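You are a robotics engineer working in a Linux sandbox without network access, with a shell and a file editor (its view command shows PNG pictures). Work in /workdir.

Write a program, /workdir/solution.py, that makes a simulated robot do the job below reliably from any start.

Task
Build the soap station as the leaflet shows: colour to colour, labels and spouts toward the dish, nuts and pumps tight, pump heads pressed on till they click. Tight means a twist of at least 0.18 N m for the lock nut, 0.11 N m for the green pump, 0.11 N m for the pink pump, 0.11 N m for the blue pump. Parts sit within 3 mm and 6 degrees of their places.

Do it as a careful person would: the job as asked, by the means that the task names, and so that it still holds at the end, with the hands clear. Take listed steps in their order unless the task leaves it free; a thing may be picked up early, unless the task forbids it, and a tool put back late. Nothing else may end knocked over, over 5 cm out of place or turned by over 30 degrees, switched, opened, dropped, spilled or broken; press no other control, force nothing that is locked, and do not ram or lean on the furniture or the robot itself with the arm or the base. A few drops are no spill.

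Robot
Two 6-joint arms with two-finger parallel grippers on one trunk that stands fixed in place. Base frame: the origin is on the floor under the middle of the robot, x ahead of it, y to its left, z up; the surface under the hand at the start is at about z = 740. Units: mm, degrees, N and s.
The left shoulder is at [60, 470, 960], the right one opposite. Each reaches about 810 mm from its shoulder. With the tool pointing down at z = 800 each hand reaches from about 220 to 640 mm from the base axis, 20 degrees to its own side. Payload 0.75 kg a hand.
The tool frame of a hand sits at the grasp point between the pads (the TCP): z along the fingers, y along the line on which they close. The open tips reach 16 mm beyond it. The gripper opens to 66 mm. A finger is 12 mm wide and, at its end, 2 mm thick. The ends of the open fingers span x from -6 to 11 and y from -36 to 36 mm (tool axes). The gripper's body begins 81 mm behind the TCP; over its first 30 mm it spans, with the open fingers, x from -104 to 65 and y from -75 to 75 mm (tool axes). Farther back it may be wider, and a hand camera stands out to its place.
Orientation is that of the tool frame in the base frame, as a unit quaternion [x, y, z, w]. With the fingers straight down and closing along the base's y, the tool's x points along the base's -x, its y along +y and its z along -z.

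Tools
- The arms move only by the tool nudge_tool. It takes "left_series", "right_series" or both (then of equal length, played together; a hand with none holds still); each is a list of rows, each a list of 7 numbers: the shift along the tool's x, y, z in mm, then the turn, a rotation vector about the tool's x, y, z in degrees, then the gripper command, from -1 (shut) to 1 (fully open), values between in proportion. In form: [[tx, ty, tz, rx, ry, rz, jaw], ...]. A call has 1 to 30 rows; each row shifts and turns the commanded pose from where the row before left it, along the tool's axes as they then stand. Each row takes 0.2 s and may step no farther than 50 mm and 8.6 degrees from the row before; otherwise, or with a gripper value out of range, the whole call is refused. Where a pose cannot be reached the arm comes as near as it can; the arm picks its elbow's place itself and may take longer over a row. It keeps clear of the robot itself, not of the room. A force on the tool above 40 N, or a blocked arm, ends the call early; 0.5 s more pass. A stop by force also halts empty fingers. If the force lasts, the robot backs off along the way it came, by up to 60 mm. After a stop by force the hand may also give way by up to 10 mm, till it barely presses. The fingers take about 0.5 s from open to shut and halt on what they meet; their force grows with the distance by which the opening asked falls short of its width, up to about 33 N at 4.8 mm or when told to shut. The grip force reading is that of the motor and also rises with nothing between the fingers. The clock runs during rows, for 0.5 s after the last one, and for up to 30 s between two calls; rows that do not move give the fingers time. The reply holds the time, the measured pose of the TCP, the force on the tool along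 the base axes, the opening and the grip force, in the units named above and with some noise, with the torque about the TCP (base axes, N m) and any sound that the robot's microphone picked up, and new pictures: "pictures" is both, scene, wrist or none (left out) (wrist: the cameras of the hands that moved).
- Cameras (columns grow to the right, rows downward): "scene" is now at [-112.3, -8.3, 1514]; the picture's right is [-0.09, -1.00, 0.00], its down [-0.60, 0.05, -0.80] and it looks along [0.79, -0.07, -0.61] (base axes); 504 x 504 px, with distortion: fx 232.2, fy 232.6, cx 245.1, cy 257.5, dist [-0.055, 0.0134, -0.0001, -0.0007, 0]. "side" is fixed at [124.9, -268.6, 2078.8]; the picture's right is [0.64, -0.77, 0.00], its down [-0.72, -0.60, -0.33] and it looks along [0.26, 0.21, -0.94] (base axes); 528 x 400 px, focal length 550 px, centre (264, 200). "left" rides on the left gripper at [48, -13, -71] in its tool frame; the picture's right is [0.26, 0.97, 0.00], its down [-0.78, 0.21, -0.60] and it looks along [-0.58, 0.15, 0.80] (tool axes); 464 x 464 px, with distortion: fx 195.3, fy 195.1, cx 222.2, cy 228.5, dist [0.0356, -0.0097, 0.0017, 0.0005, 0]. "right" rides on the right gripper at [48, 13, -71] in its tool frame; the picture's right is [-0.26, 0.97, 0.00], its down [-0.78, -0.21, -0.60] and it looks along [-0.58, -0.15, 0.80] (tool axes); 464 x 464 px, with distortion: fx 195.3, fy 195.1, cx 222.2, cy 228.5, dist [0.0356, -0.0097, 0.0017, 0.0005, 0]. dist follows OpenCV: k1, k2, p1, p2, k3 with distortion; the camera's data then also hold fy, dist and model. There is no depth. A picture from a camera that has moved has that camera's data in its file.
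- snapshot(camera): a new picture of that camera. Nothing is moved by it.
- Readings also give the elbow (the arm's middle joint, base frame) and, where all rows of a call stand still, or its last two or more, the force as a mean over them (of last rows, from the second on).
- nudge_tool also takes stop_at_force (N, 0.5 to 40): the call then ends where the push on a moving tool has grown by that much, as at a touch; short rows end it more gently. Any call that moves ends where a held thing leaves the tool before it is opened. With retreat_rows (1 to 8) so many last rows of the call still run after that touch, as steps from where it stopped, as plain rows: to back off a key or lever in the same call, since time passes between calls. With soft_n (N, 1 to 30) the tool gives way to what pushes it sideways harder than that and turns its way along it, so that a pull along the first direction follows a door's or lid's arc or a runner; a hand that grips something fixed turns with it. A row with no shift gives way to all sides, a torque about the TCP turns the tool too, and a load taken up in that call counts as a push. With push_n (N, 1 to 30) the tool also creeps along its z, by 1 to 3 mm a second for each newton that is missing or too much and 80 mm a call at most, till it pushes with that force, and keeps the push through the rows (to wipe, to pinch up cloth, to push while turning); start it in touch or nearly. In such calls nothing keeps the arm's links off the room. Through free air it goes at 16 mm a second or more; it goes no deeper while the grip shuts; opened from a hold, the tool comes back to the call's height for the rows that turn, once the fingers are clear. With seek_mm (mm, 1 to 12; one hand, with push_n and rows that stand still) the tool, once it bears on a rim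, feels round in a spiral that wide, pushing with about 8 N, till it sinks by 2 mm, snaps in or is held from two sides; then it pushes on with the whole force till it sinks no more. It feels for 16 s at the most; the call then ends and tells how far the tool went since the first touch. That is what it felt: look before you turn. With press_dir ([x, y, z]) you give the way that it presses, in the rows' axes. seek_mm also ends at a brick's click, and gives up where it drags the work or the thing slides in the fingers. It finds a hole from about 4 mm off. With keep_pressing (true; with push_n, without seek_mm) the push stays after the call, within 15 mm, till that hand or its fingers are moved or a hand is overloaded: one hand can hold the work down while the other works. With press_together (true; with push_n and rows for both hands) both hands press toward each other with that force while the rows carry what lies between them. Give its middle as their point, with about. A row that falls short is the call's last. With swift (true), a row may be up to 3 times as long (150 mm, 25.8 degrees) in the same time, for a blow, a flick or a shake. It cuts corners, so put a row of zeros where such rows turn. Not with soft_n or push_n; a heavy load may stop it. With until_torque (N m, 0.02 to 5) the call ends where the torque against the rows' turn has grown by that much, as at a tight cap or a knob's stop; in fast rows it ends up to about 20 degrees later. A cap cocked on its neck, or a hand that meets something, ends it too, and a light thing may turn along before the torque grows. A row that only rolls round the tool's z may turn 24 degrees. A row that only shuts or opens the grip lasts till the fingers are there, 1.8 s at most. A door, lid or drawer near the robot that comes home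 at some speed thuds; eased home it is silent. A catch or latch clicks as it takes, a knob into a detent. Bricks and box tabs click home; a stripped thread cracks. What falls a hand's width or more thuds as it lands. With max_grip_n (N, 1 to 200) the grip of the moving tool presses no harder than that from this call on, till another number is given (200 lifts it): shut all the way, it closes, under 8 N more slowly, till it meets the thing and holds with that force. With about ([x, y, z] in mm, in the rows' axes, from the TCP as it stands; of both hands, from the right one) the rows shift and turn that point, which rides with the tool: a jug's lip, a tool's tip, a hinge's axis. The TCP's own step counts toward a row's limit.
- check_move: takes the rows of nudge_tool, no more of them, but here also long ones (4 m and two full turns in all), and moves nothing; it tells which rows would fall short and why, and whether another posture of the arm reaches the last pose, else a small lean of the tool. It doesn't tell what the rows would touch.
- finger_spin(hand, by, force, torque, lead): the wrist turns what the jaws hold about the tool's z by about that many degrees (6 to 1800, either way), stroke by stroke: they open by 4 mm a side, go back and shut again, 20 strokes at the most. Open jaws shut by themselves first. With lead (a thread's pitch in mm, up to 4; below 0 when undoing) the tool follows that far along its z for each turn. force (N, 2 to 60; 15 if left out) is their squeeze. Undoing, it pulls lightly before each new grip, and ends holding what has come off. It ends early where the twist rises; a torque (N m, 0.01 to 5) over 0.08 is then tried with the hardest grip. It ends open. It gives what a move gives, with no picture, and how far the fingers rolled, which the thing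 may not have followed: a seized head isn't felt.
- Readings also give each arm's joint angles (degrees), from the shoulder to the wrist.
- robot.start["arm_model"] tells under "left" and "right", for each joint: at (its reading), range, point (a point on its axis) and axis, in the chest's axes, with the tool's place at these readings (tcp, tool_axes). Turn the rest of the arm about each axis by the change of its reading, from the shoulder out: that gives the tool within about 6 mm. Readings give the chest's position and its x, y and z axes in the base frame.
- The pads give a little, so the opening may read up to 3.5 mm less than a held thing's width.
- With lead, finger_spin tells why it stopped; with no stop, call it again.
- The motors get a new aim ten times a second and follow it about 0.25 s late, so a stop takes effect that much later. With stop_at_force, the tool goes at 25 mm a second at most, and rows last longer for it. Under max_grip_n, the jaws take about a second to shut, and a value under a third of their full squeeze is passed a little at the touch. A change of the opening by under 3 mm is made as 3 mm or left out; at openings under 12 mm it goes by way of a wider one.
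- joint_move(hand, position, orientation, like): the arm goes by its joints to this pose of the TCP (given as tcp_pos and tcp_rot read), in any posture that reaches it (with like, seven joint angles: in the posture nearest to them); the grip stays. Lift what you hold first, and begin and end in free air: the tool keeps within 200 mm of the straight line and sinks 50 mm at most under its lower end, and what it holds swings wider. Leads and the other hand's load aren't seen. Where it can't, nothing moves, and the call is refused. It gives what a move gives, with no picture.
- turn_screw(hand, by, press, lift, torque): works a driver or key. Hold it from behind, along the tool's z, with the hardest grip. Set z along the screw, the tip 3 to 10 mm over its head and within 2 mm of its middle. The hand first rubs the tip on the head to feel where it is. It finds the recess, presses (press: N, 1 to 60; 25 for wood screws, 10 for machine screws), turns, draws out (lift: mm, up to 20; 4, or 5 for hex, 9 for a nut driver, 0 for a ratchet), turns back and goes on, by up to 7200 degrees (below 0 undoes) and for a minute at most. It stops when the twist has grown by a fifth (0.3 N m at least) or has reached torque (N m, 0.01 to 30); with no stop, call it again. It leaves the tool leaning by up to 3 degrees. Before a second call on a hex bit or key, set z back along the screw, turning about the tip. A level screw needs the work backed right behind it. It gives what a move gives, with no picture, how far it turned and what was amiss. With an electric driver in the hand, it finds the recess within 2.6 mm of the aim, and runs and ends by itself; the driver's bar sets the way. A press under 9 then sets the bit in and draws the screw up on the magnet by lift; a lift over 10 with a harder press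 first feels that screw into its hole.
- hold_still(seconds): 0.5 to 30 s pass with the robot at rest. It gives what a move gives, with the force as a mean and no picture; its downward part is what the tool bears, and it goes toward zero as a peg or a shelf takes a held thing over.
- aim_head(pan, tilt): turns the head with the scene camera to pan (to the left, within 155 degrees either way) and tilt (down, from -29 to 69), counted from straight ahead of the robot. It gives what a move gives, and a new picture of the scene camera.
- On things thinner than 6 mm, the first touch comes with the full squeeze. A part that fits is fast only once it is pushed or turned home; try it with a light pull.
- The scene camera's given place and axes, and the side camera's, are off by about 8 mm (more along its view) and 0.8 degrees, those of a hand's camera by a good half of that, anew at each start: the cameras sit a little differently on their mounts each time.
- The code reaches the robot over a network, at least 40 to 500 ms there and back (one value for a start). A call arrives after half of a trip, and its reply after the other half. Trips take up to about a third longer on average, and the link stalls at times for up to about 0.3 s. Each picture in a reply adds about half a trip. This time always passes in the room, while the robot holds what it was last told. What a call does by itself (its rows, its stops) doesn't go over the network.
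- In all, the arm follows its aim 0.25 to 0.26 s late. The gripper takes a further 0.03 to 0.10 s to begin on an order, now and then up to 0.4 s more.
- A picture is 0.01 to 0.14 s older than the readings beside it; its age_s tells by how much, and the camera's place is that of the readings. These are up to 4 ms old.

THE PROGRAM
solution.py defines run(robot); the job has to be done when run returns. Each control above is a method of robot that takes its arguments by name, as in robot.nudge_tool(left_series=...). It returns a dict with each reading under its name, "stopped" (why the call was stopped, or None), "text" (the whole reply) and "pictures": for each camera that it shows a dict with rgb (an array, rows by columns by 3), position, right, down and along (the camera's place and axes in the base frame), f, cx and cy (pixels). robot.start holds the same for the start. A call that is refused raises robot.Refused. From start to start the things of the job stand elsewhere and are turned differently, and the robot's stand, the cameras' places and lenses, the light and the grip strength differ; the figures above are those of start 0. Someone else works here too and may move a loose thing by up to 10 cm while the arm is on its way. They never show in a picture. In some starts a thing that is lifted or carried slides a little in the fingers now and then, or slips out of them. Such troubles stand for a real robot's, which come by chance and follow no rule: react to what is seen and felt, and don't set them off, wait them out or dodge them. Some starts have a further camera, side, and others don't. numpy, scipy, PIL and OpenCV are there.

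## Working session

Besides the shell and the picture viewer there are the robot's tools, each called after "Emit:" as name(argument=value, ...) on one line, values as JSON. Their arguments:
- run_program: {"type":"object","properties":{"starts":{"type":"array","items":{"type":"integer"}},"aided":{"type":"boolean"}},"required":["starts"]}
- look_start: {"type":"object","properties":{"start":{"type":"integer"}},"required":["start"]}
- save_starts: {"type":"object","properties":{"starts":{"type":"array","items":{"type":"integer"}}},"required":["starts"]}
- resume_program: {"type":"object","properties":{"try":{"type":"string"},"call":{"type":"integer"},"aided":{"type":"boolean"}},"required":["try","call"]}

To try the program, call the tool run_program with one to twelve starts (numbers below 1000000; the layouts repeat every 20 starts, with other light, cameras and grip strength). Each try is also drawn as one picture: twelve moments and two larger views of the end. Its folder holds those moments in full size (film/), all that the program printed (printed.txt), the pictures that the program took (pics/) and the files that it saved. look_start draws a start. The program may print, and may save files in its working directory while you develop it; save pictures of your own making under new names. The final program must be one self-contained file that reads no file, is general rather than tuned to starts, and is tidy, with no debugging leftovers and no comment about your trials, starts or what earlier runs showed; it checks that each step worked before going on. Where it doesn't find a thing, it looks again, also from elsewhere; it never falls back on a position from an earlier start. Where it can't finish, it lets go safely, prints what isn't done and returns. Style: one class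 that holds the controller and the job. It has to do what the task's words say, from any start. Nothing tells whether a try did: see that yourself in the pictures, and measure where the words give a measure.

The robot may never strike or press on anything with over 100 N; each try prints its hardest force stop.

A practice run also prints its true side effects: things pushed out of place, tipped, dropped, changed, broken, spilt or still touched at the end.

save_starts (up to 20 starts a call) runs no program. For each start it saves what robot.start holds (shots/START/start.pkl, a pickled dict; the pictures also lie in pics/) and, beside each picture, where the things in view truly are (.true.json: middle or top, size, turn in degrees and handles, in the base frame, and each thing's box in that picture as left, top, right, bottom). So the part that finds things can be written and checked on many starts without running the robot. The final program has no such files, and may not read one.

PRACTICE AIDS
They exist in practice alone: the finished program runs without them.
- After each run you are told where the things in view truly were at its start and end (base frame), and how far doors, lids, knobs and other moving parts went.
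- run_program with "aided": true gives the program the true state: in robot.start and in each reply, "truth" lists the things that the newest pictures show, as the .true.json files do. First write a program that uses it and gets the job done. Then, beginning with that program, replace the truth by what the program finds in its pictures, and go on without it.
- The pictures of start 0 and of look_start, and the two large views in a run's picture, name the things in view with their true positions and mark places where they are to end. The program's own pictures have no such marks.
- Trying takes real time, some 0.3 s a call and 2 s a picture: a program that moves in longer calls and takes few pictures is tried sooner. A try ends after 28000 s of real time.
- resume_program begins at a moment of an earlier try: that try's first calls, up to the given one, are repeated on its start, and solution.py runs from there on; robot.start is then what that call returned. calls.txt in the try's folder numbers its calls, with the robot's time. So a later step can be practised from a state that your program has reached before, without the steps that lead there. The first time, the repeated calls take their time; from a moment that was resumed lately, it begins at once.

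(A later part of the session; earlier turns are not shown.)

Emit:
run_program(starts=[219,203,211,200,215,217,208,201,202,213], aided=true)

```text
start 219: the program ran to its end; ended at 1845 s after 719 calls; force stops 0; side effects: none; picture: runs/033_start219/film.png
truly, at the start (base frame, mm): soap station stand middle [445.0, 40.0, 800.0], turned -172.0 degrees; drip dish middle [389.0, -153.0, 752.0], turned -7.0 degrees; drip grid middle [380.0, -227.0, 754.0], turned -7.0 degrees; lock bar middle [420.0, -305.0, 760.0], turned -7.0 degrees; green pump bottle middle [462.0, 251.0, 800.0], turned -90.0 degrees; pink pump bottle middle [462.0, 399.0, 800.0], turned -90.0 degrees; blue pump bottle middle [479.0, 317.0, 800.0], turned 171.0 degrees; lock nut middle [508.0, -173.0, 753.0], turned -97.0 degrees; lock nut middle [485.0, -244.0, 753.0], turned -71.0 degrees; green pump middle [412.0, 323.0, 759.0], turned 132.0 degrees; green pump head middle [317.0, 250.0, 753.0], turned -25.0 degrees; pink pump middle [390.0, 251.0, 802.0], turned -90.0 degrees; pink pump head middle [317.0, 324.0, 753.0], turned -25.0 degrees; blue pump middle [390.0, 399.0, 802.0], turned -90.0 degrees; blue pump head middle [317.0, 398.0, 753.0], turned -25.0 degrees; soap stand tray middle [429.0, -233.0, 748.0], turned -97.0 degrees
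truly, at the end (base frame, mm): soap station stand middle [335.0, 76.0, 800.0], turned 82.0 degrees; drip dish middle [368.0, 72.0, 760.0], turned 82.0 degrees; drip grid middle [368.0, 71.0, 766.0], turned -98.0 degrees; lock bar middle [301.0, 81.0, 841.0], turned -98.0 degrees; green pump bottle middle [293.0, 25.0, 808.0], turned 81.0 degrees; pink pump bottle middle [300.0, 81.0, 808.0], turned 81.0 degrees; blue pump bottle middle [308.0, 137.0, 808.0], turned 81.0 degrees; lock nut middle [314.0, 186.0, 855.0], turned -6.0 degrees; lock nut middle [286.0, -24.0, 855.0], turned -54.0 degrees; green pump middle [357.0, 327.0, 759.0], turned -166.0 degrees; green pump head middle [303.0, 252.0, 753.0], turned -26.0 degrees; pink pump middle [300.0, 81.0, 833.0], turned -129.0 degrees; pink pump head middle [305.0, 326.0, 753.0], turned -27.0 degrees; blue pump middle [308.0, 137.0, 833.0], turned -129.0 degrees; blue pump head middle [308.0, 400.0, 753.0], turned -27.0 degrees; pump bottle tray middle [414.0, 323.0, 779.0], turned -92.0 degrees
Stopped: the green pump was tried too often
Not done: put green pump, screw green pump, put green head, press green head, put pink head, press pink head, put blue head, press blue head, turn green head, turn pink head, turn blue head.

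start 203: the program ran to its end; ended at 1709 s after 837 calls; force stops 0; side effects: none; picture: runs/033_start203/film.png
truly, at the start (base frame, mm): soap station stand middle [581.0, 72.0, 800.0], turned -2.0 degrees; drip dish middle [526.0, -150.0, 752.0], turned 0.0 degrees; drip grid middle [526.0, -225.0, 754.0], turned 0.0 degrees; lock bar middle [576.0, -297.0, 760.0], turned 0.0 degrees; green pump bottle middle [612.0, 251.0, 800.0], turned -90.0 degrees; pink pump bottle middle [633.0, 401.0, 800.0], turned -176.0 degrees; blue pump bottle middle [612.0, 325.0, 800.0], turned -90.0 degrees; lock nut middle [646.0, -155.0, 753.0], turned -90.0 degrees; lock nut middle [652.0, -205.0, 753.0], turned -131.0 degrees; green pump middle [540.0, 325.0, 802.0], turned -90.0 degrees; green pump head middle [467.0, 250.0, 753.0], turned -25.0 degrees; pink pump middle [540.0, 251.0, 802.0], turned -90.0 degrees; pink pump head middle [467.0, 324.0, 753.0], turned -25.0 degrees; blue pump middle [540.0, 399.0, 802.0], turned -90.0 degrees; blue pump head middle [467.0, 398.0, 753.0], turned -25.0 degrees; pump bottle tray middle [576.0, 325.0, 779.0], turned -90.0 degrees
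truly, at the end (base frame, mm): soap station stand middle [464.0, 28.0, 800.0], turned 81.0 degrees; drip dish middle [497.0, 22.0, 760.0], turned 81.0 degrees; drip grid middle [497.0, 22.0, 766.0], turned 81.0 degrees; lock bar middle [429.0, 33.0, 841.0], turned 80.0 degrees; green pump bottle middle [420.0, -22.0, 808.0], turned 80.0 degrees; pink pump bottle middle [429.0, 34.0, 808.0], turned 81.0 degrees; blue pump bottle middle [439.0, 90.0, 808.0], turned 81.0 degrees; lock nut middle [447.0, 138.0, 855.0], turned -56.0 degrees; lock nut middle [412.0, -71.0, 855.0], turned -114.0 degrees; green pump middle [420.0, -22.0, 833.0], turned -53.0 degrees; green pump head middle [441.0, -25.0, 885.0], turned 81.0 degrees; pink pump middle [429.0, 34.0, 833.0], turned -98.0 degrees; pink pump head middle [450.0, 31.0, 885.0], turned 81.0 degrees; blue pump middle [439.0, 90.0, 833.0], turned -128.0 degrees; blue pump head middle [460.0, 87.0, 885.0], turned 82.0 degrees; pump bottle tray middle [575.0, 325.0, 779.0], turned -90.0 degrees
The soap station is built.

start 211: the program ran to its end; ended at 2353 s after 929 calls; force stops 1, the hardest at 40 N; side effects: none; picture: runs/033_start211/film.png
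truly, at the start (base frame, mm): soap station stand middle [572.0, 84.0, 800.0], turned -89.0 degrees; drip dish middle [526.0, -100.0, 752.0], turned 0.0 degrees; drip grid middle [539.0, -171.0, 754.0], turned -4.0 degrees; lock bar middle [576.0, -247.0, 760.0], turned 0.0 degrees; green pump bottle middle [612.0, 301.0, 800.0], turned -90.0 degrees; pink pump bottle middle [612.0, 449.0, 800.0], turned -90.0 degrees; blue pump bottle middle [639.0, 372.0, 800.0], turned 116.0 degrees; lock nut middle [646.0, -105.0, 753.0], turned -90.0 degrees; lock nut middle [646.0, -173.0, 753.0], turned -90.0 degrees; green pump middle [566.0, 357.0, 759.0], turned -124.0 degrees; green pump head middle [467.0, 300.0, 753.0], turned -25.0 degrees; pink pump middle [540.0, 301.0, 802.0], turned -90.0 degrees; pink pump head middle [467.0, 374.0, 753.0], turned -25.0 degrees; blue pump middle [540.0, 449.0, 802.0], turned -90.0 degrees; blue pump head middle [467.0, 448.0, 753.0], turned -25.0 degrees; blue pyjama top middle [604.0, -679.0, 775.0], its own corners (two of the hem, then the upper outer ends) [[628.0, -739.0, 741.0], [581.0, -688.0, 741.0], [615.0, -573.0, 741.0], [643.0, -654.0, 741.0]], the middle of its top edge [626.0, -663.0, 817.0], 17% lying open
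truly, at the end (base frame, mm): soap station stand middle [534.0, 107.0, 800.0], turned 56.0 degrees; drip dish middle [563.0, 89.0, 760.0], turned -124.0 degrees; drip grid middle [563.0, 88.0, 766.0], turned -124.0 degrees; lock bar middle [506.0, 127.0, 841.0], turned 56.0 degrees; green pump bottle middle [474.0, 79.0, 808.0], turned 56.0 degrees; pink pump bottle middle [505.0, 127.0, 808.0], turned 55.0 degrees; blue pump bottle middle [537.0, 174.0, 808.0], turned 55.0 degrees; lock nut middle [446.0, 39.0, 855.0], turned -7.0 degrees; lock nut middle [564.0, 215.0, 855.0], turned -129.0 degrees; green pump middle [566.0, 360.0, 759.0], turned 123.0 degrees; green pump head middle [466.0, 302.0, 753.0], turned -25.0 degrees; pink pump middle [505.0, 127.0, 833.0], turned -95.0 degrees; pink pump head middle [466.0, 376.0, 753.0], turned -25.0 degrees; blue pump middle [537.0, 174.0, 833.0], turned -112.0 degrees; blue pump head middle [467.0, 450.0, 753.0], turned -25.0 degrees; pump bottle tray middle [575.0, 377.0, 779.0], turned -90.0 degrees
Stopped: the green pump was tried too often
Not done: put green pump, screw green pump, put green head, press green head, put pink head, press pink head, put blue head, press blue head, turn green head, turn pink head, turn blue head.

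start 200: the program ran to its end; ended at 1581 s after 741 calls; force stops 0; side effects: none; picture: runs/033_start200/film.png
truly, at the start (base frame, mm): soap station stand middle [522.0, 3.0, 800.0], turned 177.0 degrees; drip dish middle [488.0, -204.0, 752.0], turned -4.0 degrees; drip grid middle [484.0, -279.0, 754.0], turned -4.0 degrees; lock bar middle [529.0, -354.0, 760.0], turned -4.0 degrees; green pump bottle middle [562.0, 201.0, 800.0], turned -90.0 degrees; pink pump bottle middle [562.0, 349.0, 800.0], turned -90.0 degrees; blue pump bottle middle [562.0, 275.0, 800.0], turned -90.0 degrees; lock nut middle [608.0, -216.0, 753.0], turned -94.0 degrees; lock nut middle [604.0, -284.0, 753.0], turned -94.0 degrees; green pump middle [490.0, 275.0, 802.0], turned -90.0 degrees; green pump head middle [417.0, 200.0, 753.0], turned -25.0 degrees; pink pump middle [490.0, 201.0, 802.0], turned -90.0 degrees; pink pump head middle [417.0, 274.0, 753.0], turned -25.0 degrees; blue pump middle [490.0, 349.0, 802.0], turned -90.0 degrees; blue pump head middle [417.0, 348.0, 753.0], turned -25.0 degrees; pump bottle tray middle [526.0, 275.0, 779.0], turned -90.0 degrees
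truly, at the end (base frame, mm): soap station stand middle [424.0, 37.0, 800.0], turned 78.0 degrees; drip dish middle [457.0, 31.0, 760.0], turned 78.0 degrees; drip grid middle [456.0, 30.0, 766.0], turned -102.0 degrees; lock bar middle [390.0, 45.0, 841.0], turned -102.0 degrees; green pump bottle middle [378.0, -12.0, 808.0], turned 79.0 degrees; pink pump bottle middle [389.0, 44.0, 808.0], turned 78.0 degrees; blue pump bottle middle [401.0, 100.0, 808.0], turned 78.0 degrees; lock nut middle [411.0, 148.0, 855.0], turned -36.0 degrees; lock nut middle [368.0, -59.0, 855.0], turned -77.0 degrees; green pump middle [378.0, -12.0, 833.0], turned -147.0 degrees; green pump head middle [399.0, -16.0, 885.0], turned 79.0 degrees; pink pump middle [389.0, 44.0, 833.0], turned -104.0 degrees; pink pump head middle [410.0, 40.0, 885.0], turned 78.0 degrees; blue pump middle [401.0, 100.0, 833.0], turned -117.0 degrees; blue pump head middle [421.0, 96.0, 886.0], turned 78.0 degrees; pump bottle tray middle [543.0, 301.0, 779.0], turned -91.0 degrees
The soap station is built.

start 215: the program ran to its end; ended at 1936 s after 797 calls; force stops 0; side effects: none; picture: runs/033_start215/film.png
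truly, at the start (base frame, mm): soap station stand middle [523.0, 45.0, 800.0], turned 20.0 degrees; drip dish middle [483.0, -154.0, 752.0], turned -7.0 degrees; drip grid middle [474.0, -228.0, 754.0], turned -7.0 degrees; lock bar middle [515.0, -306.0, 760.0], turned -7.0 degrees; green pump bottle middle [562.0, 251.0, 800.0], turned -90.0 degrees; pink pump bottle middle [576.0, 402.0, 800.0], turned -116.0 degrees; blue pump bottle middle [562.0, 325.0, 800.0], turned -90.0 degrees; lock nut middle [612.0, -182.0, 753.0], turned -180.0 degrees; lock nut middle [584.0, -227.0, 753.0], turned 96.0 degrees; green pump middle [490.0, 325.0, 802.0], turned -90.0 degrees; green pump head middle [417.0, 250.0, 753.0], turned -25.0 degrees; pink pump middle [490.0, 251.0, 802.0], turned -90.0 degrees; pink pump head middle [417.0, 324.0, 753.0], turned -25.0 degrees; blue pump middle [490.0, 399.0, 802.0], turned -90.0 degrees; blue pump head middle [417.0, 398.0, 753.0], turned -25.0 degrees; pump bottle tray middle [526.0, 325.0, 779.0], turned -90.0 degrees
truly, at the end (base frame, mm): soap station stand middle [427.0, 64.0, 800.0], turned 63.0 degrees; drip dish middle [457.0, 48.0, 760.0], turned 62.0 degrees; drip grid middle [456.0, 48.0, 766.0], turned 62.0 degrees; lock bar middle [397.0, 80.0, 841.0], turned 63.0 degrees; green pump bottle middle [370.0, 30.0, 808.0], turned 63.0 degrees; pink pump bottle middle [396.0, 80.0, 808.0], turned 63.0 degrees; blue pump bottle middle [422.0, 131.0, 808.0], turned 61.0 degrees; lock nut middle [445.0, 174.0, 855.0], turned 132.0 degrees; lock nut middle [348.0, -14.0, 855.0], turned 34.0 degrees; green pump middle [370.0, 30.0, 833.0], turned -143.0 degrees; green pump head middle [389.0, 19.0, 885.0], turned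 61.0 degrees; pink pump middle [396.0, 80.0, 833.0], turned -133.0 degrees; pink pump head middle [415.0, 71.0, 885.0], turned 63.0 degrees; blue pump middle [422.0, 131.0, 833.0], turned -118.0 degrees; blue pump head middle [442.0, 122.0, 885.0], turned 63.0 degrees; pump bottle tray middle [525.0, 326.0, 779.0], turned -90.0 degrees
The soap station is built.

start 217: the program ran to its end; ended at 1676 s after 776 calls; force stops 0; side effects: none; picture: runs/033_start217/film.png
truly, at the start (base frame, mm): soap station stand middle [561.0, 53.0, 800.0], turned 73.0 degrees; drip dish middle [476.0, -150.0, 752.0], turned 0.0 degrees; drip grid middle [476.0, -225.0, 754.0], turned 0.0 degrees; lock bar middle [526.0, -297.0, 760.0], turned 0.0 degrees; green pump bottle middle [562.0, 251.0, 800.0], turned -90.0 degrees; pink pump bottle middle [562.0, 399.0, 800.0], turned -90.0 degrees; blue pump bottle middle [562.0, 325.0, 800.0], turned -90.0 degrees; lock nut middle [579.0, -129.0, 753.0], turned -13.0 degrees; lock nut middle [596.0, -223.0, 753.0], turned -90.0 degrees; green pump middle [490.0, 325.0, 802.0], turned -90.0 degrees; green pump head middle [417.0, 250.0, 753.0], turned -25.0 degrees; pink pump middle [490.0, 251.0, 802.0], turned -90.0 degrees; pink pump head middle [417.0, 324.0, 753.0], turned -25.0 degrees; blue pump middle [490.0, 399.0, 802.0], turned -90.0 degrees; blue pump head middle [417.0, 398.0, 753.0], turned -25.0 degrees; pump bottle tray middle [526.0, 325.0, 779.0], turned -90.0 degrees
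truly, at the end (base frame, mm): soap station stand middle [432.0, 74.0, 800.0], turned 83.0 degrees; drip dish middle [466.0, 69.0, 760.0], turned 83.0 degrees; drip grid middle [466.0, 69.0, 766.0], turned 83.0 degrees; lock bar middle [398.0, 78.0, 841.0], turned 83.0 degrees; green pump bottle middle [390.0, 22.0, 808.0], turned 82.0 degrees; pink pump bottle middle [398.0, 78.0, 808.0], turned 83.0 degrees; blue pump bottle middle [404.0, 134.0, 808.0], turned 83.0 degrees; lock nut middle [385.0, -27.0, 855.0], turned -52.0 degrees; lock nut middle [410.0, 183.0, 855.0], turned -14.0 degrees; green pump middle [390.0, 22.0, 833.0], turned -128.0 degrees; green pump head middle [412.0, 19.0, 885.0], turned 84.0 degrees; pink pump middle [398.0, 78.0, 833.0], turned -112.0 degrees; pink pump head middle [419.0, 75.0, 885.0], turned 83.0 degrees; blue pump middle [404.0, 134.0, 833.0], turned -126.0 degrees; blue pump head middle [425.0, 132.0, 885.0], turned 84.0 degrees; pump bottle tray middle [524.0, 326.0, 779.0], turned -90.0 degrees
The soap station is built.

start 208: the program ran to its end; ended at 1180 s after 469 calls; force stops 1, the hardest at 40 N; side effects: none; picture: runs/033_start208/film.png
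truly, at the start (base frame, mm): soap station stand middle [602.0, 104.0, 800.0], turned 124.0 degrees; drip dish middle [526.0, -100.0, 752.0], turned 0.0 degrees; drip grid middle [526.0, -175.0, 754.0], turned 0.0 degrees; lock bar middle [576.0, -247.0, 760.0], turned 0.0 degrees; green pump bottle middle [612.0, 301.0, 800.0], turned -90.0 degrees; pink pump bottle middle [612.0, 449.0, 800.0], turned -90.0 degrees; blue pump bottle middle [628.0, 367.0, 800.0], turned -157.0 degrees; lock nut middle [668.0, -108.0, 753.0], turned -26.0 degrees; lock nut middle [655.0, -189.0, 753.0], turned -76.0 degrees; green pump middle [540.0, 375.0, 802.0], turned -90.0 degrees; green pump head middle [467.0, 300.0, 753.0], turned -25.0 degrees; pink pump middle [540.0, 301.0, 802.0], turned -90.0 degrees; pink pump head middle [467.0, 374.0, 753.0], turned -25.0 degrees; blue pump middle [540.0, 449.0, 802.0], turned -90.0 degrees; blue pump head middle [467.0, 448.0, 753.0], turned -25.0 degrees; soap stand tray middle [576.0, -175.0, 748.0], turned -90.0 degrees
truly, at the end (base frame, mm): soap station stand middle [473.0, 128.0, 800.0], turned 89.0 degrees; drip dish middle [507.0, 128.0, 760.0], turned 89.0 degrees; drip grid middle [508.0, 127.0, 766.0], turned 89.0 degrees; lock bar middle [576.0, -247.0, 760.0], turned 0.0 degrees; green pump bottle middle [437.0, 71.0, 808.0], turned 89.0 degrees; pink pump bottle middle [437.0, 129.0, 808.0], turned 89.0 degrees; blue pump bottle middle [564.0, 380.0, 766.0], turned -115.0 degrees; lock nut middle [668.0, -108.0, 753.0], turned -26.0 degrees; lock nut middle [655.0, -189.0, 753.0], turned -76.0 degrees; green pump middle [540.0, 375.0, 802.0], turned -90.0 degrees; green pump head middle [467.0, 300.0, 753.0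], turned -25.0 degrees; pink pump middle [540.0, 301.0, 802.0], turned -90.0 degrees; pink pump head middle [467.0, 374.0, 753.0], turned -25.0 degrees; blue pump middle [540.0, 449.0, 802.0], turned -90.0 degrees; blue pump head middle [467.0, 448.0, 753.0], turned -25.0 degrees; pump bottle tray middle [576.0, 375.0, 779.0], turned -90.0 degrees
Stopped: the blue bottle was tried too often
Not done: put blue bottle, put bar, put nut 1, put nut 2, screw nut 1, screw nut 2, put green pump, screw green pump, put pink pump, screw pink pump, put blue pump, screw blue pump, put green head, press green head, put pink head, press pink head, put blue head, press blue head, turn green head, turn pink head, turn blue head.

start 201: the program ran to its end; ended at 1578 s after 737 calls; force stops 0; side effects: none; picture: runs/033_start201/film.png
truly, at the start (base frame, mm): soap station stand middle [408.0, 61.0, 800.0], turned -34.0 degrees; drip dish middle [376.0, -150.0, 752.0], turned 0.0 degrees; drip grid middle [376.0, -225.0, 754.0], turned 0.0 degrees; lock bar middle [426.0, -297.0, 760.0], turned 0.0 degrees; green pump bottle middle [462.0, 251.0, 800.0], turned -90.0 degrees; pink pump bottle middle [496.0, 390.0, 800.0], turned -95.0 degrees; blue pump bottle middle [462.0, 325.0, 800.0], turned -90.0 degrees; lock nut middle [496.0, -155.0, 753.0], turned -90.0 degrees; lock nut middle [496.0, -223.0, 753.0], turned -90.0 degrees; green pump middle [390.0, 325.0, 802.0], turned -90.0 degrees; green pump head middle [317.0, 250.0, 753.0], turned -25.0 degrees; pink pump middle [390.0, 251.0, 802.0], turned -90.0 degrees; pink pump head middle [317.0, 324.0, 753.0], turned -25.0 degrees; blue pump middle [422.0, 433.0, 761.0], turned 75.0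 degrees; blue pump head middle [317.0, 398.0, 753.0], turned -25.0 degrees; soap stand tray middle [426.0, -225.0, 748.0], turned -90.0 degrees
truly, at the end (base frame, mm): soap station stand middle [385.0, 45.0, 800.0], turned 60.0 degrees; drip dish middle [414.0, 28.0, 760.0], turned 60.0 degrees; drip grid middle [413.0, 27.0, 766.0], turned 60.0 degrees; lock bar middle [355.0, 63.0, 841.0], turned 60.0 degrees; green pump bottle middle [326.0, 14.0, 808.0], turned 60.0 degrees; pink pump bottle middle [355.0, 62.0, 808.0], turned 60.0 degrees; blue pump bottle middle [384.0, 111.0, 808.0], turned 60.0 degrees; lock nut middle [408.0, 154.0, 855.0], turned 11.0 degrees; lock nut middle [301.0, -29.0, 855.0], turned -112.0 degrees; green pump middle [326.0, 14.0, 833.0], turned -129.0 degrees; green pump head middle [344.0, 4.0, 885.0], turned 60.0 degrees; pink pump middle [355.0, 62.0, 833.0], turned -121.0 degrees; pink pump head middle [373.0, 51.0, 886.0], turned 60.0 degrees; blue pump middle [384.0, 111.0, 833.0], turned 28.0 degrees; blue pump head middle [402.0, 100.0, 886.0], turned 59.0 degrees; pump bottle tray middle [425.0, 326.0, 779.0], turned -90.0 degrees
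The soap station is built.

start 202: the program ran to its end; ended at 1200 s after 523 calls; force stops 0; side effects: none; picture: runs/033_start202/film.png
truly, at the start (base frame, mm): soap station stand middle [485.0, 81.0, 800.0], turned 13.0 degrees; drip dish middle [423.0, -100.0, 752.0], turned 0.0 degrees; drip grid middle [423.0, -175.0, 754.0], turned 0.0 degrees; lock bar middle [473.0, -246.0, 760.0], turned 0.0 degrees; green pump bottle middle [512.0, 301.0, 800.0], turned -90.0 degrees; pink pump bottle middle [554.0, 454.0, 800.0], turned 177.0 degrees; blue pump bottle middle [512.0, 375.0, 800.0], turned -90.0 degrees; lock nut middle [543.0, -104.0, 753.0], turned -90.0 degrees; lock nut middle [529.0, -171.0, 753.0], turned 36.0 degrees; green pump middle [440.0, 375.0, 802.0], turned -90.0 degrees; green pump head middle [367.0, 300.0, 753.0], turned -25.0 degrees; pink pump middle [440.0, 301.0, 802.0], turned -90.0 degrees; pink pump head middle [367.0, 374.0, 753.0], turned -25.0 degrees; blue pump middle [568.0, 382.0, 759.0], turned 73.0 degrees; blue pump head middle [367.0, 448.0, 753.0], turned -25.0 degrees; soap stand tray middle [473.0, -174.0, 748.0], turned -90.0 degrees
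truly, at the end (base frame, mm): soap station stand middle [409.0, 82.0, 800.0], turned 90.0 degrees; drip dish middle [442.0, 82.0, 760.0], turned 90.0 degrees; drip grid middle [441.0, 83.0, 766.0], turned 90.0 degrees; lock bar middle [473.0, -246.0, 760.0], turned 0.0 degrees; green pump bottle middle [375.0, 26.0, 808.0], turned 90.0 degrees; pink pump bottle middle [374.0, 82.0, 808.0], turned 90.0 degrees; blue pump bottle middle [374.0, 139.0, 808.0], turned 88.0 degrees; lock nut middle [543.0, -104.0, 753.0], turned -90.0 degrees; lock nut middle [529.0, -171.0, 753.0], turned 36.0 degrees; green pump middle [440.0, 375.0, 802.0], turned -90.0 degrees; green pump head middle [367.0, 300.0, 753.0], turned -25.0 degrees; pink pump middle [440.0, 301.0, 802.0], turned -90.0 degrees; pink pump head middle [367.0, 374.0, 753.0], turned -25.0 degrees; blue pump middle [566.0, 385.0, 758.0], turned 136.0 degrees; blue pump head middle [367.0, 448.0, 753.0], turned -25.0 degrees; pump bottle tray middle [476.0, 375.0, 779.0], turned -90.0 degrees
Stopped: the blue bottle was tried too often
Not done: put bar, put nut 1, put nut 2, screw nut 1, screw nut 2, put green pump, screw green pump, put pink pump, screw pink pump, put blue pump, screw blue pump, put green head, press green head, put pink head, press pink head, put blue head, press blue head, turn green head, turn pink head, turn blue head.

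start 213: the program ran to its end; ended at 1858 s after 814 calls; force stops 0; side effects: none; picture: runs/033_start213/film.png
truly, at the start (base frame, mm): soap station stand middle [452.0, -51.0, 800.0], turned 104.0 degrees; drip dish middle [376.0, -250.0, 752.0], turned 0.0 degrees; drip grid middle [376.0, -325.0, 754.0], turned 0.0 degrees; lock bar middle [426.0, -397.0, 760.0], turned 0.0 degrees; green pump bottle middle [462.0, 151.0, 800.0], turned -90.0 degrees; pink pump bottle middle [502.0, 298.0, 800.0], turned 58.0 degrees; blue pump bottle middle [504.0, 225.0, 800.0], turned -93.0 degrees; lock nut middle [496.0, -255.0, 753.0], turned -90.0 degrees; lock nut middle [485.0, -312.0, 753.0], turned -56.0 degrees; green pump middle [390.0, 225.0, 802.0], turned -90.0 degrees; green pump head middle [317.0, 150.0, 753.0], turned -25.0 degrees; pink pump middle [390.0, 151.0, 802.0], turned -90.0 degrees; pink pump head middle [317.0, 224.0, 753.0], turned -25.0 degrees; blue pump middle [390.0, 299.0, 802.0], turned -90.0 degrees; blue pump head middle [317.0, 298.0, 753.0], turned -25.0 degrees; pump bottle tray middle [426.0, 225.0, 779.0], turned -90.0 degrees
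truly, at the end (base frame, mm): soap station stand middle [337.0, -19.0, 800.0], turned -96.0 degrees; drip dish middle [304.0, -14.0, 760.0], turned 84.0 degrees; drip grid middle [305.0, -14.0, 766.0], turned 84.0 degrees; lock bar middle [372.0, -23.0, 841.0], turned 84.0 degrees; green pump bottle middle [378.0, 34.0, 808.0], turned -95.0 degrees; pink pump bottle middle [372.0, -22.0, 808.0], turned -97.0 degrees; blue pump bottle middle [366.0, -79.0, 808.0], turned -96.0 degrees; lock nut middle [361.0, -128.0, 855.0], turned -67.0 degrees; lock nut middle [383.0, 83.0, 855.0], turned -109.0 degrees; green pump middle [378.0, 34.0, 833.0], turned -109.0 degrees; green pump head middle [357.0, 37.0, 885.0], turned -96.0 degrees; pink pump middle [372.0, -22.0, 833.0], turned -141.0 degrees; pink pump head middle [351.0, -20.0, 885.0], turned -96.0 degrees; blue pump middle [366.0, -79.0, 833.0], turned -80.0 degrees; blue pump head middle [345.0, -78.0, 886.0], turned -94.0 degrees; soap stand tray middle [426.0, -325.0, 748.0], turned -90.0 degrees
The soap station is built.
```

```bash
cd /workdir && for r in 219 211; do echo "== $r"; n=$(grep -n "===== screw blue pump" runs/033_start$r/trace.txt | tail -1 | awk -F: '{print $2}' | awk '{print $1}'); python tr.py 033_start$r $n 999 | grep -v "=====\|parts tray" | cut -c1-150 | awk '/shove\?/{printf "%s;", $3" "$4" "$5; next}{print}' | head -64; done
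```

```text
== 219
642 truth blue pump [56.6 35.2 109 149]
642 relay green pump 5.4 left 70 [502.6 310.1 759 -38.2 84 38.2]
643 fit green pump BAD share 0.24 n 28 off 2.9 [-0.3 -7.5 -0.9 0.7 0.1 -0.1]
643 TROUBLE the green pump is not where it was
653 locate bottle tray share 0.88 n 809 [426 324.6 737.7 0.2 0.1 0] 0
653 locate green pump share 0.66 n 148 [389.2 297.5 759.4 55 77.4 -54.9] 0
653 truth green pump [242.5 -15.4 70 118]
140 21 12.6;160 24 7.4;180 27 8.7;200 15 13.8;220 21 12.2;667 locate bottle tray share 0.83 n 856 [424.8 325.1 738.4 -0.2 0.7 -0.1] 0
667 locate green pump share 0.72 n 186 [376.2 308.8 759.6 59.5 74.8 -59.7] 0
667 truth green pump [251.9 -3 68 110]
667 TROUBLE the green pump cannot be got at
677 locate bottle tray share 0.83 n 825 [425.2 324.1 738 0 0.5 -0.1] 0
677 locate green pump share 0.77 n 159 [376.3 308.1 759.1 59.7 74.9 -59.7] 0
677 truth green pump [251.9 -3 68 110]
677 TROUBLE the green pump cannot be got at
687 locate bottle tray share 0.85 n 834 [424.1 323.8 737.4 0 1.1 -0.1] 0
687 locate green pump share 0.72 n 176 [376.8 307.8 759.4 59.6 74.8 -59.8] 0
687 truth green pump [251.9 -3 68 110]
160 12 17.9;704 locate bottle tray share 0.80 n 798 [413.9 319.8 738.2 0.2 0.6 -2.2] 0
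704 locate green pump share 0.76 n 181 [361.4 309.9 759.3 58.5 75.5 -58.6] 0
704 truth green pump [251.6 13.1 70 112]
704 TROUBLE the green pump cannot be got at
714 locate bottle tray share 0.87 n 770 [413.9 321 738.2 -0.2 0.4 -2.3] 0
714 locate green pump share 0.74 n 160 [361.2 310.6 759.8 58.3 75.7 -58.2] 0
714 truth green pump [251.6 13.1 70 112]
719 cpu 223
== 211
827 truth blue pump [57.2 35 109 -168]
827 relay green pump 6.6 left 90 [624.8 567.1 755 -103 39.2 103]
834 gripped green pump 13.3 of 7.5 [0.4 -0.9 -2.2 0.1 0 0.2]
834 TROUBLE the green pump is not in the fingers
845 locate bottle tray share 0.85 n 862 [577.1 372.5 737.9 -0.1 0.7 -0.5] 0
845 locate green pump share 0.67 n 169 [582.3 360.9 758.9 -30.5 86.2 30.5] 0
845 truth green pump [224.6 110.5 68 -112]
845 relay green pump 6.3 left 90 [574.7 571.5 755 -78.7 62.6 78.7]
854 gripped green pump 13.5 of 7.5 [1 0.3 -0.2 -0.1 0.4 0.1]
854 TROUBLE the green pump is not in the fingers
865 locate bottle tray share 0.83 n 890 [577.9 371 737.1 0 -0.3 -0.5] 0
865 locate green pump share 0.85 n 271 [585.1 361.1 758.9 -31.9 85.9 31.9] 0
865 truth green pump [225.5 107.4 71 -105]
865 relay green pump 6.4 left 90 [541.6 565.6 755 -89.6 53.5 89.6]
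876 gripped green pump 13.5 of 7.5 [0.4 0.4 -0.1 0.1 -0.1 0.1]
876 TROUBLE the green pump is not in the fingers
887 locate bottle tray share 0.83 n 844 [577.7 370.7 737.7 0.2 0.4 -0.5] 0
887 locate green pump share 0.85 n 228 [584 364 758.7 -30.7 86.2 30.6] 0
887 truth green pump [227.7 111.3 74 -108]
887 relay green pump 6.2 left 90 [488.3 563.5 755 -46.6 81 46.6]
894 gripped green pump 13.5 of 7.5 [0.3 -1.6 -1.6 -0.1 -0.2 0.3]
894 TROUBLE the green pump is not in the fingers
905 locate bottle tray share 0.79 n 773 [577 373.1 737.5 -0.1 0.7 -0.7] 0
905 locate green pump share 0.68 n 159 [583.2 363.4 759.3 -31.4 86.1 31.3] 0
905 truth green pump [226.8 110.8 74 -107]
905 relay green pump 6.8 left 90 [465.6 558.6 755 -102.1 40.3 102.1]
913 fit green pump SLID share 0.76 n 79 off 1.4 [0.6 3.3 0.2 3.4 -0.1 0]
914 gripped green pump 13.5 of 7.5 [-0.1 2.5 -0.2 -0.1 0.1 3.4]
914 TROUBLE the green pump is not in the fingers
925 locate bottle tray share 0.83 n 851 [576.6 372.7 737.6 -0.1 0.6 -0.7] 0
925 locate green pump share 0.75 n 189 [581.1 365.2 759.2 -26.1 87.4 26] 0
925 truth green pump [227.6 114.9 71 67]
929 cpu 198
```

```bash
cd /workdir; ls; wc -l src/*
```

```text
a1.py
a2.py
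a3.py
a4.py
a5.py
build.py
cal.pkl
dev.py
dev_tail.py
e1.py
ed.py
fake.py
fits.pkl
full.py
jf.py
jt.py
kin.py
m1.py
pics
q1.py
q10.py
q11.py
q12.py
q13.py
q14.py
q15.py
q2.py
q3.py
q4.py
q5.py
q6.py
q7.py
q8.py
q9.py
runs
shots
solution.py
src
src_025
src_026
src_027
src_028
start0
sv.py
t1.py
t10.py
t11.py
t12.py
t13.py
t14.py
t15.py
t16.py
t17.py
t18.py
t19.py
t2.py
t20.py
t21.py
t22.py
t23.py
t24.py
t25.py
t26.py
t27.py
t28.py
t29.py
t3.py
t30.py
t31.py
t32.py
t33.py
t34.py
t35.py
t36.py
t37.py
t4.py
t5.py
t6.py
t7.py
t8.py
t9.py
tools.py
tr.py
tr.sh
v
x1.py
x10.py
x11.py
x12.py
x2.py
x3.py
x4.py
x5.py
x6.py
x7.py
x8.py
x9.py
   122 src/a_geom.py
   282 src/b_vision.py
    84 src/b_xsearch.py
   133 src/c_things.py
   154 src/d_arm.py
   343 src/e_core.py
   199 src/f_handle.py
   166 src/g_fasten.py
   159 src/g_stand.py
   200 src/g_survey.py
   306 src/h_job.py
     2 src/z_run.py
  2150 total
```

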